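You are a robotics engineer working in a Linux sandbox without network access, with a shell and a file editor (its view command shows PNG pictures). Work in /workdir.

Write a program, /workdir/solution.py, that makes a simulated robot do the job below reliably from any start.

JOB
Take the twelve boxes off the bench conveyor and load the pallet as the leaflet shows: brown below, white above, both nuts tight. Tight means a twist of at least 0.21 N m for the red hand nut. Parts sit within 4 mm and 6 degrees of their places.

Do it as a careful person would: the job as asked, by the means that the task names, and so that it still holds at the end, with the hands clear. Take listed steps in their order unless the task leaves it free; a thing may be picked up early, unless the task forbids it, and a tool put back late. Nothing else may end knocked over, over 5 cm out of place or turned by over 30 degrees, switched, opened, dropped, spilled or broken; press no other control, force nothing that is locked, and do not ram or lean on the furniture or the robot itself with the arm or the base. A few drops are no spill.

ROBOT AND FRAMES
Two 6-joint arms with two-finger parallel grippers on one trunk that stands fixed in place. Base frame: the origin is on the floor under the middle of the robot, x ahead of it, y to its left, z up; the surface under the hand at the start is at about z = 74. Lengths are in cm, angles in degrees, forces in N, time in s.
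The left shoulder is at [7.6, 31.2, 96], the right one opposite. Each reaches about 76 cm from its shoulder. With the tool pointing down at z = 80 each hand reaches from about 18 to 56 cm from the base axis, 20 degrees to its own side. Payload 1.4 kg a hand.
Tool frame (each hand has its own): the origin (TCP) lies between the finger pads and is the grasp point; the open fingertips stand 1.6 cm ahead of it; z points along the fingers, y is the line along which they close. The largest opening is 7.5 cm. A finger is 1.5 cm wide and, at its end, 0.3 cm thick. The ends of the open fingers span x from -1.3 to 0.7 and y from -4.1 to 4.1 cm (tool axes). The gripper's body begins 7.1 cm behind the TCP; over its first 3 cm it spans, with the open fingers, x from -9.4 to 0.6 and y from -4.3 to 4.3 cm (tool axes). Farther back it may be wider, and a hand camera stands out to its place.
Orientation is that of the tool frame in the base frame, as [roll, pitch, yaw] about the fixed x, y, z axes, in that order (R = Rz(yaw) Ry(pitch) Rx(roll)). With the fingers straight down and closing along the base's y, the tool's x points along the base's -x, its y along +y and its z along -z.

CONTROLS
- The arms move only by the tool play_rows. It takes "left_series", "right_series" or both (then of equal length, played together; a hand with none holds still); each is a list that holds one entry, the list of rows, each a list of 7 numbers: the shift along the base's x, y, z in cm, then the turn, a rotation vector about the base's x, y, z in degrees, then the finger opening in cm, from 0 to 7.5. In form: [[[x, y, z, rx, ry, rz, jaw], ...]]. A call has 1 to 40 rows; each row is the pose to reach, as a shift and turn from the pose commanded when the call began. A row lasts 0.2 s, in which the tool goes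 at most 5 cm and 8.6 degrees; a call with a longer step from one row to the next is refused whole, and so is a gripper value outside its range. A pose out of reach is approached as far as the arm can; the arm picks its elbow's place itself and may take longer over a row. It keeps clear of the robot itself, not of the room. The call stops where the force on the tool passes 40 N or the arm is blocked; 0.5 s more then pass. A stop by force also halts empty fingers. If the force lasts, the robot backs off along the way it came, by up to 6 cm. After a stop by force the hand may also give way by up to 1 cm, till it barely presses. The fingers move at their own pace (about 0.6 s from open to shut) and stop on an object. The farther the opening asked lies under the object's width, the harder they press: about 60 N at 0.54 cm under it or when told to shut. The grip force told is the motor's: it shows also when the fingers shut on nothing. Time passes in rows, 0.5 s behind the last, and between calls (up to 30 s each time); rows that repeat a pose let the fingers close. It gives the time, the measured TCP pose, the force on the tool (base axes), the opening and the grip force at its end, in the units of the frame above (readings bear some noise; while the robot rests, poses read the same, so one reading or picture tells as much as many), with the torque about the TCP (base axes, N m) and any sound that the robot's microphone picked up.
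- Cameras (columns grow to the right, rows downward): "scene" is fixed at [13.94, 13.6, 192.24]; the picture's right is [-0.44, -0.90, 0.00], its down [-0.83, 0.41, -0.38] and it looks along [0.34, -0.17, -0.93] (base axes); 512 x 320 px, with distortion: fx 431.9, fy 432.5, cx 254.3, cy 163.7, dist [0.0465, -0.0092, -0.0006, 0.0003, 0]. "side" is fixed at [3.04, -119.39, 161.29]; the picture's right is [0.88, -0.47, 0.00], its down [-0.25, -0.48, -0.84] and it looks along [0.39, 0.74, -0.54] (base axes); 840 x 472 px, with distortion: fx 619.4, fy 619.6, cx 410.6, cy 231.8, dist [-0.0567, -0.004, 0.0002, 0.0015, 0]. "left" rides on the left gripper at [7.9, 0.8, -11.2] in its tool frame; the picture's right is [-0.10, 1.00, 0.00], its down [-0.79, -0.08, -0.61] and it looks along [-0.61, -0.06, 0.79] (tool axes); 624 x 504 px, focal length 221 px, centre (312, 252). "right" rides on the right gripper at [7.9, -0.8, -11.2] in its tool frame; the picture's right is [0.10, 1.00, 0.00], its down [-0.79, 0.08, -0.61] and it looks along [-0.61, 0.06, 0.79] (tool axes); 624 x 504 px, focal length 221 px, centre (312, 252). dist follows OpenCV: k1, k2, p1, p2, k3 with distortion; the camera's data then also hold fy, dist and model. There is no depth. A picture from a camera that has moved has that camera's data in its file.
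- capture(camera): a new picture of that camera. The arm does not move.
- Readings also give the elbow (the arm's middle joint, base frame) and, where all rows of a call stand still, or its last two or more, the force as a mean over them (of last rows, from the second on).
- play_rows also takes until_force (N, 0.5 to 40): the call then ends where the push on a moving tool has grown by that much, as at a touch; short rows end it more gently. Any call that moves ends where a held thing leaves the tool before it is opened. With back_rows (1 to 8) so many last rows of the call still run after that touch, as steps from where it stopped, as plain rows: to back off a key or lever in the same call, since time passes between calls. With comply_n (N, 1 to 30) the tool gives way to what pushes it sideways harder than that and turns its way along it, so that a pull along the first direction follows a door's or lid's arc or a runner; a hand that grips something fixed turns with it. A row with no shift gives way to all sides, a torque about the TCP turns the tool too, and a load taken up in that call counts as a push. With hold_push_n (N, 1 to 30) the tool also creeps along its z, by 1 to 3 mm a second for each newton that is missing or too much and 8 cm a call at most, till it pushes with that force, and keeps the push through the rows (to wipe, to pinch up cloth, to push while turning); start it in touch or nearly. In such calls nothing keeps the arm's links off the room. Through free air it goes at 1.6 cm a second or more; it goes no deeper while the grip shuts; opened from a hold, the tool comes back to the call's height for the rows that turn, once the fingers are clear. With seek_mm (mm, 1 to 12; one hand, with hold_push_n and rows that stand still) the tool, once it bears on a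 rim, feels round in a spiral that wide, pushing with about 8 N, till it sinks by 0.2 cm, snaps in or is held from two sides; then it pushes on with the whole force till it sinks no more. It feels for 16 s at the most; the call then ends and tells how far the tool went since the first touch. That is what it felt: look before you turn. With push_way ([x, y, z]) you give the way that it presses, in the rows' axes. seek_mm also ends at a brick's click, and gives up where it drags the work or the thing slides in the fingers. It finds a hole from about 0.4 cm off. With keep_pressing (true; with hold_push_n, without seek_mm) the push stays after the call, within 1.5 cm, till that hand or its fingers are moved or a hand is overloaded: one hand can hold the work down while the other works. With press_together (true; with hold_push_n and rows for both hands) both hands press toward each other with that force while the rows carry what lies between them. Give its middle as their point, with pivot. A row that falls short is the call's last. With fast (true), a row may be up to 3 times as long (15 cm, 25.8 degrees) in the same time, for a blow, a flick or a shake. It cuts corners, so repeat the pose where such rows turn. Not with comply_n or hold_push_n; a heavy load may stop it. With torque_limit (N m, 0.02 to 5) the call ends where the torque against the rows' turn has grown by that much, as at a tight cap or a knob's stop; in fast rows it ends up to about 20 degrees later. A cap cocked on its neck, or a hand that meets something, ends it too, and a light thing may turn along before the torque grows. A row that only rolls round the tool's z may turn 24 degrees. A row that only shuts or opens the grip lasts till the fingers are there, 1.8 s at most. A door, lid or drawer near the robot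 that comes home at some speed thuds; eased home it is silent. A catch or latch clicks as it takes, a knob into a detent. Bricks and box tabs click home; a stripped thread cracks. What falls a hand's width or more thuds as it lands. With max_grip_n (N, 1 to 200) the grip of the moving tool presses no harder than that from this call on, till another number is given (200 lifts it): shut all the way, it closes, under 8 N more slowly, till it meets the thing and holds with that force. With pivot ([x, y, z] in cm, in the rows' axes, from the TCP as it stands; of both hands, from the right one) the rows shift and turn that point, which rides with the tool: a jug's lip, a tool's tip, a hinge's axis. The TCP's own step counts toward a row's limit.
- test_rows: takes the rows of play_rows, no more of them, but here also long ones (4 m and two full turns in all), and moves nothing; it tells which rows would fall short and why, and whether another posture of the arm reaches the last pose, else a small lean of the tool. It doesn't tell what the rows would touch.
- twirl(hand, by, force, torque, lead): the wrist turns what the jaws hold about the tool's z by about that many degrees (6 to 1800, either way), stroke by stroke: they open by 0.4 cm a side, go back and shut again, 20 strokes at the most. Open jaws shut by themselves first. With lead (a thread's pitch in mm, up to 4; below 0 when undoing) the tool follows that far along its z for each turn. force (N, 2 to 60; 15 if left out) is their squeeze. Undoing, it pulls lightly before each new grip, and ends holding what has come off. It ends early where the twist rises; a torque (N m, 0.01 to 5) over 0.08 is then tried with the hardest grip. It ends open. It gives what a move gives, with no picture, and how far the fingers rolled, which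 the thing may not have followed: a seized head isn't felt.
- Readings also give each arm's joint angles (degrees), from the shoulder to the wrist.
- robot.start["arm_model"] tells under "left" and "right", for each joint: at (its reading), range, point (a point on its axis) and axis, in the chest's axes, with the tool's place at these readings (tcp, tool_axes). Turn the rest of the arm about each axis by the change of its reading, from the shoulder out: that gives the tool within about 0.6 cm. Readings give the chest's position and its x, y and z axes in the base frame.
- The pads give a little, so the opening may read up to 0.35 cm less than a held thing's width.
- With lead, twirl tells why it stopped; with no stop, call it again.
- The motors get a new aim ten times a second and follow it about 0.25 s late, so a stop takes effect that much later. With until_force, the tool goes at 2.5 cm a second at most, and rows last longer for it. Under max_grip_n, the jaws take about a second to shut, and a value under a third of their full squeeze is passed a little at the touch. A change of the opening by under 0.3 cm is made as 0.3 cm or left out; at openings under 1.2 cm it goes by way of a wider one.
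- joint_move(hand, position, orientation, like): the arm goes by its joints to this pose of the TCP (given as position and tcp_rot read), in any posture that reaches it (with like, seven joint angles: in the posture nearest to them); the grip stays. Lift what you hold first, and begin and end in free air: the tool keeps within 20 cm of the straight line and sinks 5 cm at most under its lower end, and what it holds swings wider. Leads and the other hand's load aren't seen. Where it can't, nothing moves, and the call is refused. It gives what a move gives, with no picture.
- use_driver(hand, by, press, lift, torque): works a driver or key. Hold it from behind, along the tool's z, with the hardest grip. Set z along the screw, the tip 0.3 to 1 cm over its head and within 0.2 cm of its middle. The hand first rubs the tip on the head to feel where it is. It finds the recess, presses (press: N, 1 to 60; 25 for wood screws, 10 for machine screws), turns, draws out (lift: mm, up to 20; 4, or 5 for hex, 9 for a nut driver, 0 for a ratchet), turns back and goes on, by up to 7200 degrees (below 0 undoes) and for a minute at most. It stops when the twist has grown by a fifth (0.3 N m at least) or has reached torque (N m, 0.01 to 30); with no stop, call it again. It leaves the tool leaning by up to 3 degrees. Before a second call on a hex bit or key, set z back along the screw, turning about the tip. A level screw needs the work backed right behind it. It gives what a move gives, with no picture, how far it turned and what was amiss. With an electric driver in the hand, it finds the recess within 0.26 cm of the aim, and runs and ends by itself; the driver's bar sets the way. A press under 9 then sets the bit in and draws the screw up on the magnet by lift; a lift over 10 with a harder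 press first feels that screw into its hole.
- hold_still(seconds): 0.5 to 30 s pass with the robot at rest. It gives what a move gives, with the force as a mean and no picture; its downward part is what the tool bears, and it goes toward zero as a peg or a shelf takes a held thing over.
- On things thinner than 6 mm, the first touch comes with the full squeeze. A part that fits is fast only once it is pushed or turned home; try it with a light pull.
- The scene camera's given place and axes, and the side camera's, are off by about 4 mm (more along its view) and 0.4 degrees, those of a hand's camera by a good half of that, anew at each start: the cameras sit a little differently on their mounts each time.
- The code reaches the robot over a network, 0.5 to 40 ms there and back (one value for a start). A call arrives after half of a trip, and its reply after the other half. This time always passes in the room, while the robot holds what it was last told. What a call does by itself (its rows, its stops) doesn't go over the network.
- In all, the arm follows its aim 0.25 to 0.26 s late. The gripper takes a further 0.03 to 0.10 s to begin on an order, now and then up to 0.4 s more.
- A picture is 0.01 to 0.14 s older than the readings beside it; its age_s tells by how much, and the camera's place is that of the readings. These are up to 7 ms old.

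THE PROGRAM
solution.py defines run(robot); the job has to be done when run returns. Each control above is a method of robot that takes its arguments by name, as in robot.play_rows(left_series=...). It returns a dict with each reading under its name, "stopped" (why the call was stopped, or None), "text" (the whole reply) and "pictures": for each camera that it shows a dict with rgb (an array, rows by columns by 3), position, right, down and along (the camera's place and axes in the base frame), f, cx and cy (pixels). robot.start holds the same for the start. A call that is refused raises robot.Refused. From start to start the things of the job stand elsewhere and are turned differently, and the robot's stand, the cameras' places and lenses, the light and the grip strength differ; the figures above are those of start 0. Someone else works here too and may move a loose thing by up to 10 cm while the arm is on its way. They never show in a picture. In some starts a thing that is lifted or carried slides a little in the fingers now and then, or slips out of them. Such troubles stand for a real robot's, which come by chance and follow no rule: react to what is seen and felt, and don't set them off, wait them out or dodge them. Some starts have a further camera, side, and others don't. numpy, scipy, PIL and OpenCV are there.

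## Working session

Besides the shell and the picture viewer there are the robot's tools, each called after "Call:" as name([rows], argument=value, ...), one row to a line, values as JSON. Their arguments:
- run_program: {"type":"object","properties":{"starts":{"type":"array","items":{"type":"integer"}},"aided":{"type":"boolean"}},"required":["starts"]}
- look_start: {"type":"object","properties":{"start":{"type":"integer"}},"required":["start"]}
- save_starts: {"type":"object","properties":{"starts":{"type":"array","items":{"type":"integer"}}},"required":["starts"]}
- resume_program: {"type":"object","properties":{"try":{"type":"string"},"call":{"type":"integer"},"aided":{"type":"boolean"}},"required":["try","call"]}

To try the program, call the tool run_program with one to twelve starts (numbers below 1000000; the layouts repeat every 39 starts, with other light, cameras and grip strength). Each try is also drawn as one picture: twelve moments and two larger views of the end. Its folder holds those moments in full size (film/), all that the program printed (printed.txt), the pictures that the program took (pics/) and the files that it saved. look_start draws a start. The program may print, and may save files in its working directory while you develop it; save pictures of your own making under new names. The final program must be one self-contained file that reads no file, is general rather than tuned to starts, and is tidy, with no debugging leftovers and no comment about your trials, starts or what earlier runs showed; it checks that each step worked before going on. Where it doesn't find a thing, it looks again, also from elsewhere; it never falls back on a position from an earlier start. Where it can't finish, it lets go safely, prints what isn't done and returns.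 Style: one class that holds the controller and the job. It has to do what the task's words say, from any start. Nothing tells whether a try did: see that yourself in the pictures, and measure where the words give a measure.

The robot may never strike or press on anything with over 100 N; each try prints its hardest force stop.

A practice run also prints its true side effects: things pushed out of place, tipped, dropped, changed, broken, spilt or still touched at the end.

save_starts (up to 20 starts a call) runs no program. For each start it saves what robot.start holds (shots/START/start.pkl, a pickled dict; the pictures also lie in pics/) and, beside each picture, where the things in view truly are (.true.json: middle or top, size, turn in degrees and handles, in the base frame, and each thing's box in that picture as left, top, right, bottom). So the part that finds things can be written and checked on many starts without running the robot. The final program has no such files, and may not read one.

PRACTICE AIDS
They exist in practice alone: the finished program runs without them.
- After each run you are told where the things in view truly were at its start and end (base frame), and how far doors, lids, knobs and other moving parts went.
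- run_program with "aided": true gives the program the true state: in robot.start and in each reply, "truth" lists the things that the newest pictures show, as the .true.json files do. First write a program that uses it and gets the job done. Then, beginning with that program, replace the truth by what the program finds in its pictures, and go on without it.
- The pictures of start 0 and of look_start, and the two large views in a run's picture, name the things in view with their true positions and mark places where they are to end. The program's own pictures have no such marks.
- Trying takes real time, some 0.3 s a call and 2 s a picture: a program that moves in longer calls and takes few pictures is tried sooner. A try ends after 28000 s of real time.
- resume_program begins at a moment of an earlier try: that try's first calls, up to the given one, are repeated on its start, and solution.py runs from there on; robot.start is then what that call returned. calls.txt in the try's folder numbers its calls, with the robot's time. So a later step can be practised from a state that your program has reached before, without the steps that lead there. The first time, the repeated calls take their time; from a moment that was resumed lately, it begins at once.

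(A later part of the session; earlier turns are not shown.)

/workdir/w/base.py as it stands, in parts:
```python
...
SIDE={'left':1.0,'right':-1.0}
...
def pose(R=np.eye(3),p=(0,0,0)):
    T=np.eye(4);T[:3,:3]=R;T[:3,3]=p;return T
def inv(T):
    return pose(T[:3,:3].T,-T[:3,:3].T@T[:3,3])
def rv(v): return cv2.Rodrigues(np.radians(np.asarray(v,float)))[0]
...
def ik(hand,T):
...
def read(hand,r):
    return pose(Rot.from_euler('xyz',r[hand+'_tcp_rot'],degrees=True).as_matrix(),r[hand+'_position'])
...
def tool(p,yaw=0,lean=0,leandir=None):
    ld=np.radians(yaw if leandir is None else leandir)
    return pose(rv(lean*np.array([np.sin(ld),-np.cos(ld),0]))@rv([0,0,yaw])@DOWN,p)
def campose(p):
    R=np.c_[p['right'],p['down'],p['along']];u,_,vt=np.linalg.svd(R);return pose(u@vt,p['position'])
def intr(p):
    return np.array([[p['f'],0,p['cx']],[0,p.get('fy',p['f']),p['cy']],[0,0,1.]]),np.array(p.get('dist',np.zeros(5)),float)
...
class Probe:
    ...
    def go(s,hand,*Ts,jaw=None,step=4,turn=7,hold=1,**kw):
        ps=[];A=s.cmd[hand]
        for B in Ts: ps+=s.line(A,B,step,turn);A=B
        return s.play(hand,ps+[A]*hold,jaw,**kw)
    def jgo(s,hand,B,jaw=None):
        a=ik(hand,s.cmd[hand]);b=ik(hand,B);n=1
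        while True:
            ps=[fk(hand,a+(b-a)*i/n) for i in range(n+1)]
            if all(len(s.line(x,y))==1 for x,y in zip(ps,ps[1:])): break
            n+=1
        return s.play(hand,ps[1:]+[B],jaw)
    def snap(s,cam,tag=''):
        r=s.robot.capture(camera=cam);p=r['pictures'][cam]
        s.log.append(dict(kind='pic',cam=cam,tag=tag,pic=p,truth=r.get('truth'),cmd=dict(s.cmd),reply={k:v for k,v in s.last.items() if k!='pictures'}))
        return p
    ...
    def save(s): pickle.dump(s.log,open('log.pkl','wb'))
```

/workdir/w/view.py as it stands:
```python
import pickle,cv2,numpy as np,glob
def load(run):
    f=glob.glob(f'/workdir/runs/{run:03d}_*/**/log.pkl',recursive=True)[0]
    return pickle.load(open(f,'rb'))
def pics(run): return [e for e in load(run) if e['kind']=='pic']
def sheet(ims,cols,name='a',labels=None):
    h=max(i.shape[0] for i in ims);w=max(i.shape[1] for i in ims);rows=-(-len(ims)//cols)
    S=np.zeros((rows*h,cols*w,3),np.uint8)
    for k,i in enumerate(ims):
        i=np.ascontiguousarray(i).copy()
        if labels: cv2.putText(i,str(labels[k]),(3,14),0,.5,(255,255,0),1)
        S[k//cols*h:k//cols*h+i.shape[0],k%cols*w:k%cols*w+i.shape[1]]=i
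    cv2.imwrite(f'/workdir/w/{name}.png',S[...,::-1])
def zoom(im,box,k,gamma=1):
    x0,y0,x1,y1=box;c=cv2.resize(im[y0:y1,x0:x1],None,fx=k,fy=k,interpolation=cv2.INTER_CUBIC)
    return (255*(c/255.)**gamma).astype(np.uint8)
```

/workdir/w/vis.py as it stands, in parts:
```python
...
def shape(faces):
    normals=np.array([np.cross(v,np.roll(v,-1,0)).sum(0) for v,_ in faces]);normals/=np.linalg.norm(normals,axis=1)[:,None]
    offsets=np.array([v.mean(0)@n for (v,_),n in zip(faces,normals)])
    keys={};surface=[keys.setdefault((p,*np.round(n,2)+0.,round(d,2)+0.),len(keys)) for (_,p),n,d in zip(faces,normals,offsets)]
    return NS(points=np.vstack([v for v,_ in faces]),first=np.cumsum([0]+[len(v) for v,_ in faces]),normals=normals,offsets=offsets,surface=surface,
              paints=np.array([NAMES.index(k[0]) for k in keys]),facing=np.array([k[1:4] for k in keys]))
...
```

```bash
cd /workdir/w && python - <<'E'
from view import *
from base import *
for r in (3,4,5,6):
    try: P=pics(r)
    except Exception as e: print(r,e);continue
    out=[]
    for i,e in enumerate(P):
        for h in SIDE:
            if h==e['cam']: continue
            p=e['pic'];T=read(h,e['reply']);C=campose(p);X=inv(C)@T@[-2,0,-12,1];K,D=intr(p);uv=(K@X[:3])[:2]/X[2];H,W=p['rgb'].shape[:2]
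            d=(inv(T)@C)[:3,3]-[0,0,-12]
            if X[2]>0 and 0<uv[0]<W and 0<uv[1]<H and K[0,0]/X[2]>5: out.append((i,e['cam'],h,round(K[0,0]/X[2],1),np.round(d/np.linalg.norm(d),1).tolist()))
    print(r,str(out).replace('np.float64',''))
E
```

```text
3 list index out of range
4 list index out of range
5 [(42, 'side', 'left', (5.1), [-0.4, 0.5, -0.8])]
6 []
```

```bash
cd /workdir && cat > w/e4.py <<'E'
def run(robot):
    P=Probe(robot)
    P.jgo('right',tool((28,-16,93),0,0))
    for yaw in (90,):
        T=tool((30,10,100),-90,55)
        print(ik('left',T))
        P.jgo('left',T)
    for yaw,jaw in ((0,7.5),(-60,4.0),(90,4.0),(90,7.5),(90,1.6),(135,4.0)):
        P.jgo('right',tool((28,-16,93),yaw,0),jaw);P.go('right',hold=3);P.snap('left')
    P.jgo('right',tool((36,-12,93),0,25),4);P.snap('left')
    P.jgo('right',tool((30,-14,98),90,60),4);P.snap('left')
    P.save()
E
cat w/base.py w/e4.py > solution.py; cd w; python -c "
from base import *
print(ik('left',tool((30,10,100),-90,55)),ik('right',tool((28,-16,93),135,0)),ik('right',tool((30,-14,98),90,60)))"
```

```text
[-20.34905719 -10.526737   119.2574757   44.85924973 -50.17731515
  57.11255968] [ 42.17337943  -2.52810057 118.52128578  64.00681479   0.
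 -92.82662057] [  8.99247974  -9.60648874 124.24823473  50.20981413  58.80184803
 -72.43743132]
```

Call:
run_program(starts=[26], aided=true)

```text
start 26: the program ran to its end; ended at 35 s after 24 calls; force stops 0; side effects: none; picture: runs/009_start26/film.png
truly, at the start (base frame, cm): transit pallet middle [61.5, -5.9, 81.8], turned -89.0 degrees; brown coupon box middle [38.0, 33.0, 81.7], turned -86.0 degrees; white coupon box middle [43.7, 33.0, 81.7], turned -89.0 degrees; white coupon box middle [50.1, 33.1, 81.7], turned -89.0 degrees; brown coupon box middle [56.5, 33.2, 81.7], turned -91.0 degrees; white coupon box middle [62.9, 33.1, 81.7], turned -89.0 degrees; brown coupon box middle [69.4, 33.1, 81.7], turned -89.0 degrees; white coupon box middle [37.3, 21.1, 81.7], turned -89.0 degrees; brown coupon box middle [44.1, 21.1, 81.7], turned -84.0 degrees; brown coupon box middle [50.0, 20.4, 81.7], turned -89.0 degrees; white coupon box middle [56.4, 21.1, 81.7], turned -102.0 degrees; brown coupon box middle [63.6, 21.0, 81.7], turned -88.0 degrees; white coupon box middle [69.3, 21.2, 81.7], turned -91.0 degrees; layer plate middle [41.6, -42.9, 75.8], turned -97.0 degrees; corner post middle [39.0, 7.3, 80.2], turned -90.0 degrees; corner post middle [39.0, 2.1, 80.2], turned -90.0 degrees
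truly, at the end (base frame, cm): transit pallet middle [61.5, -5.9, 81.8], turned -89.0 degrees; brown coupon box middle [38.0, 33.0, 81.7], turned -86.0 degrees; white coupon box middle [43.7, 33.0, 81.7], turned -89.0 degrees; white coupon box middle [50.1, 33.1, 81.7], turned -89.0 degrees; brown coupon box middle [56.5, 33.2, 81.7], turned -91.0 degrees; white coupon box middle [62.9, 33.1, 81.7], turned -89.0 degrees; brown coupon box middle [69.4, 33.1, 81.7], turned -89.0 degrees; white coupon box middle [37.3, 21.1, 81.7], turned -89.0 degrees; brown coupon box middle [44.1, 21.1, 81.7], turned -84.0 degrees; brown coupon box middle [50.0, 20.4, 81.7], turned -89.0 degrees; white coupon box middle [56.4, 21.1, 81.7], turned -102.0 degrees; brown coupon box middle [63.6, 21.0, 81.7], turned -88.0 degrees; white coupon box middle [69.3, 21.2, 81.7], turned -91.0 degrees; layer plate middle [41.6, -42.9, 75.8], turned -97.0 degrees; corner post middle [39.0, 7.3, 80.2], turned -90.0 degrees; corner post middle [39.0, 2.1, 80.2], turned -90.0 degrees
[-20.34905719 -10.526737   119.2574757   44.85924973 -50.17731515
  57.11255968]
```

```bash
cd /workdir/w && python - <<'E'
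from view import *
from base import *
P=pics(9);ims=[]
for e in P:
    p=e['pic'];T=read('right',e['reply']);C=campose(p);K,D=intr(p);M=inv(C)@T
    pr=lambda x:(lambda X:(K@X[:3])[:2]/X[2])(M@[*x,1])
    c=pr((-2,0,-10)).astype(int);x0,y0=max(c[0]-120,0),max(c[1]-120,0)
    im=zoom(p['rgb'],(x0,y0,x0+240,y0+240),2,.5).copy()
    ims.append(im);print(np.round(inv(M)[:3,3],1))
sheet(ims,4)
E
```

```text
[-3.1 40.  -6.8]
[32.9 22.6 -7.1]
[-40.   -2.6  -6.9]
[-39.9  -2.8  -6.9]
[-39.9  -2.8  -6.9]
[-26.3 -30.2  -7. ]
[ 1.1 35.9 -8.1]
[-20.7  -0.8  31.9]
```

View /workdir/w/a.png

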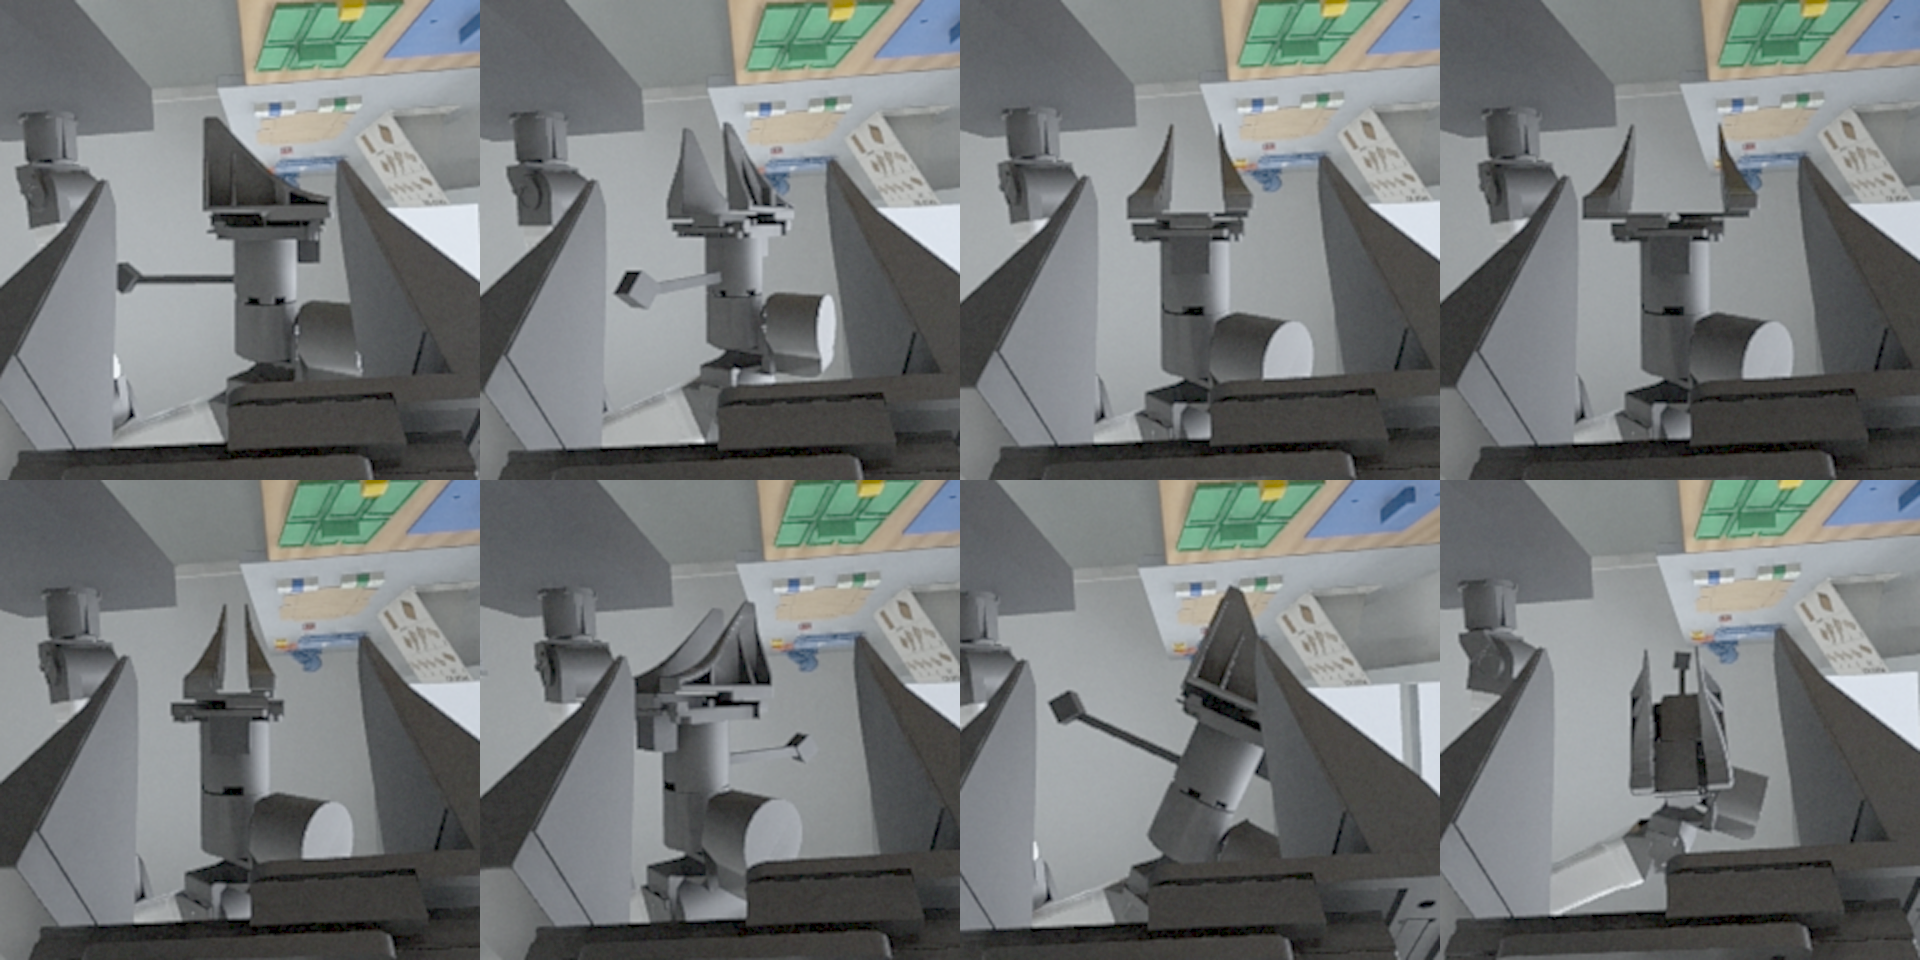

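```bash
cd /workdir/w && python - <<'E'
from view import *
from base import *
from scipy.optimize import least_squares
P=pics(9);ims=[]
def go(i,pts,plane):
    e=P[i];p=e['pic'];T=read('right',e['reply']);C=campose(p);K,D=intr(p);M=inv(C)@T
    pr=lambda M,x:(lambda X:(X@K.T)[...,:2]/X[...,2:])(np.asarray(x,float)@M[:3,:3].T+M[:3,3])
    c=pr(M,(-2,0,-10)).astype(int);o=np.maximum(c-120,0)
    X=[a for a,b in pts];U=np.array([b for a,b in pts])/2+o
    r=least_squares(lambda w:np.r_[(pr(pose(rv(w))@M,X)-U).ravel(),w*.01],np.zeros(3));print(r.x,r.fun.round(1));M=pose(rv(r.x))@M
    k=22;a,b=np.meshgrid(np.arange(-15*k,12*k)/k,np.arange(-26*k,3*k)/k)
    im=cv2.remap(p['rgb'],(pr(M,plane(a,b))-.5).astype(np.float32),None,cv2.INTER_CUBIC);im=(255*(im/255)**.5).astype(np.uint8)
    for x in range(-14,12,2):
        for z in range(-24,3,2): cv2.circle(im,((x+15)*k,(z+26)*k),2,(255,0,0) if x%10 and z%10 else (0,255,0),-1)
    ims.append(im)
pts=[((.7,3.75,1.6),(205,118)),((-4.4,0,-16.63),(266,332))]
go(0,pts,lambda a,b:np.dstack([a,0*a+3.75*(b>-8.8),b]))
go(2,[((0,2,1.6),(1172-960,123)),((0,-2,1.6),(1220-960,123))][::1],lambda a,b:np.dstack([np.interp(b,[-12,-9,-6,-4,1.6],[-4.4,-8.5,-8,-4,0]),a,b]))
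sheet(ims,2)
E
```

```text
[-1.83066139  0.10207771  4.48637962] [ 0.2  0.8 -0.2 -0.8 -0.   0.   0. ]
[-1.69922757 -0.6412293   4.56542732] [ 1. -0. -1. -0. -0. -0.  0.]
```

View /workdir/w/a.png

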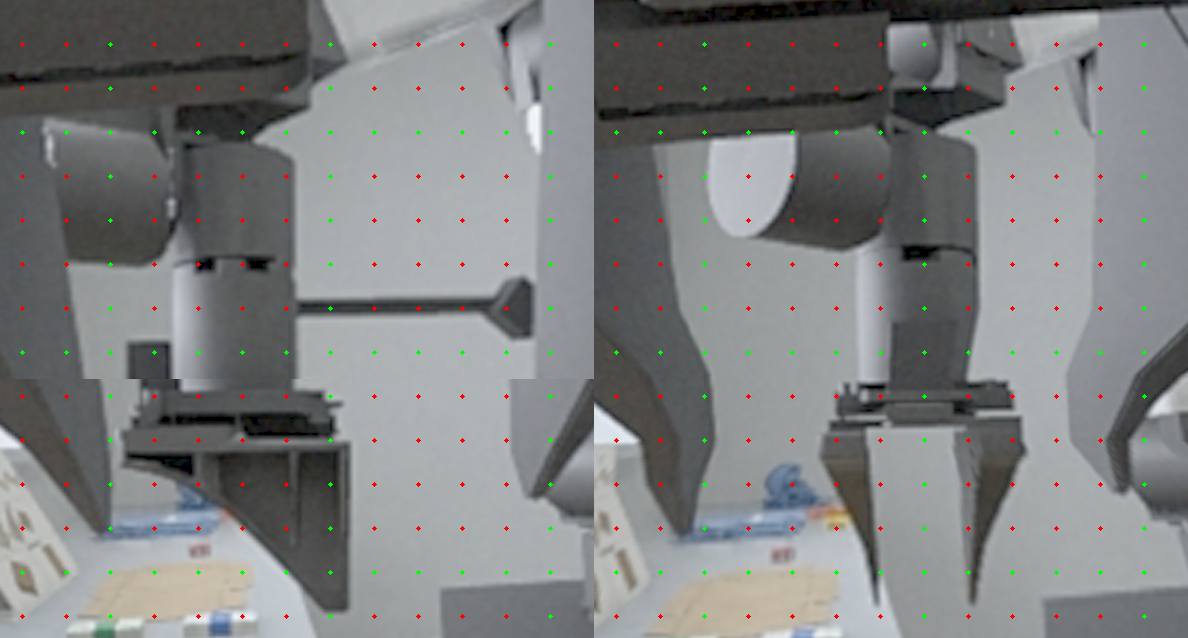

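```bash
cd /workdir/w
python - <<'E'
from view import *
from base import *
import json
ims=[];zs=[]
for s in range(39):
    d=pickle.load(open(f'../shots/{s}/start.pkl','rb'));p=d['pictures']['scene'];C=inv(campose(p));K,D=intr(p)
    T=[t for f in glob.glob(f'../shots/{s}/pics/000_*.true.json') for t in json.load(open(f))['things']]
    po=max([t['centre'] for t in T if 'post' in t['name']],key=lambda c:c[1]);x0,y0=po[0]-1.7,po[1]-7.8+21.5
    zs+=list({(s,t['centre'][2],*t['foot_top_z']) for t in T if 'box' in t['name'] and t['centre'][2]>81.75})
    im=p['rgb'].copy()
    def poly(x,y,a,b,z,c):
        P=np.array([[x-a/2,y-b/2,z],[x+a/2,y-b/2,z],[x+a/2,y+b/2,z],[x-a/2,y+b/2,z]]);uv=cv2.projectPoints(P@C[:3,:3].T+C[:3,3],np.zeros(3),np.zeros(3),K,D)[0]
        cv2.polylines(im,[uv.astype(np.int32)],True,c,1)
    poly(x0+25.3,y0-27.5,63,115,74,(255,0,0));poly(x0+16.3,y0+6.05,43.4,27.2,79.2,(0,255,0));poly(x0+36.3,y0-37.6,0,42,74,(255,0,255));poly(0,0,28,80,89,(0,255,255))
    if s%2==0: ims.append(cv2.resize(im,None,fx=.75,fy=.75,interpolation=cv2.INTER_AREA))
sheet(ims,5,labels=list(range(0,39,2)));print(zs)
E
```

```text
[(6, 81.9, 79.0, 84.8), (10, 81.9, 79.0, 84.8), (10, 81.9, 79.0, 84.9), (14, 81.9, 79.0, 84.8), (16, 81.9, 79.0, 84.8), (27, 81.9, 79.0, 84.8)]
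```

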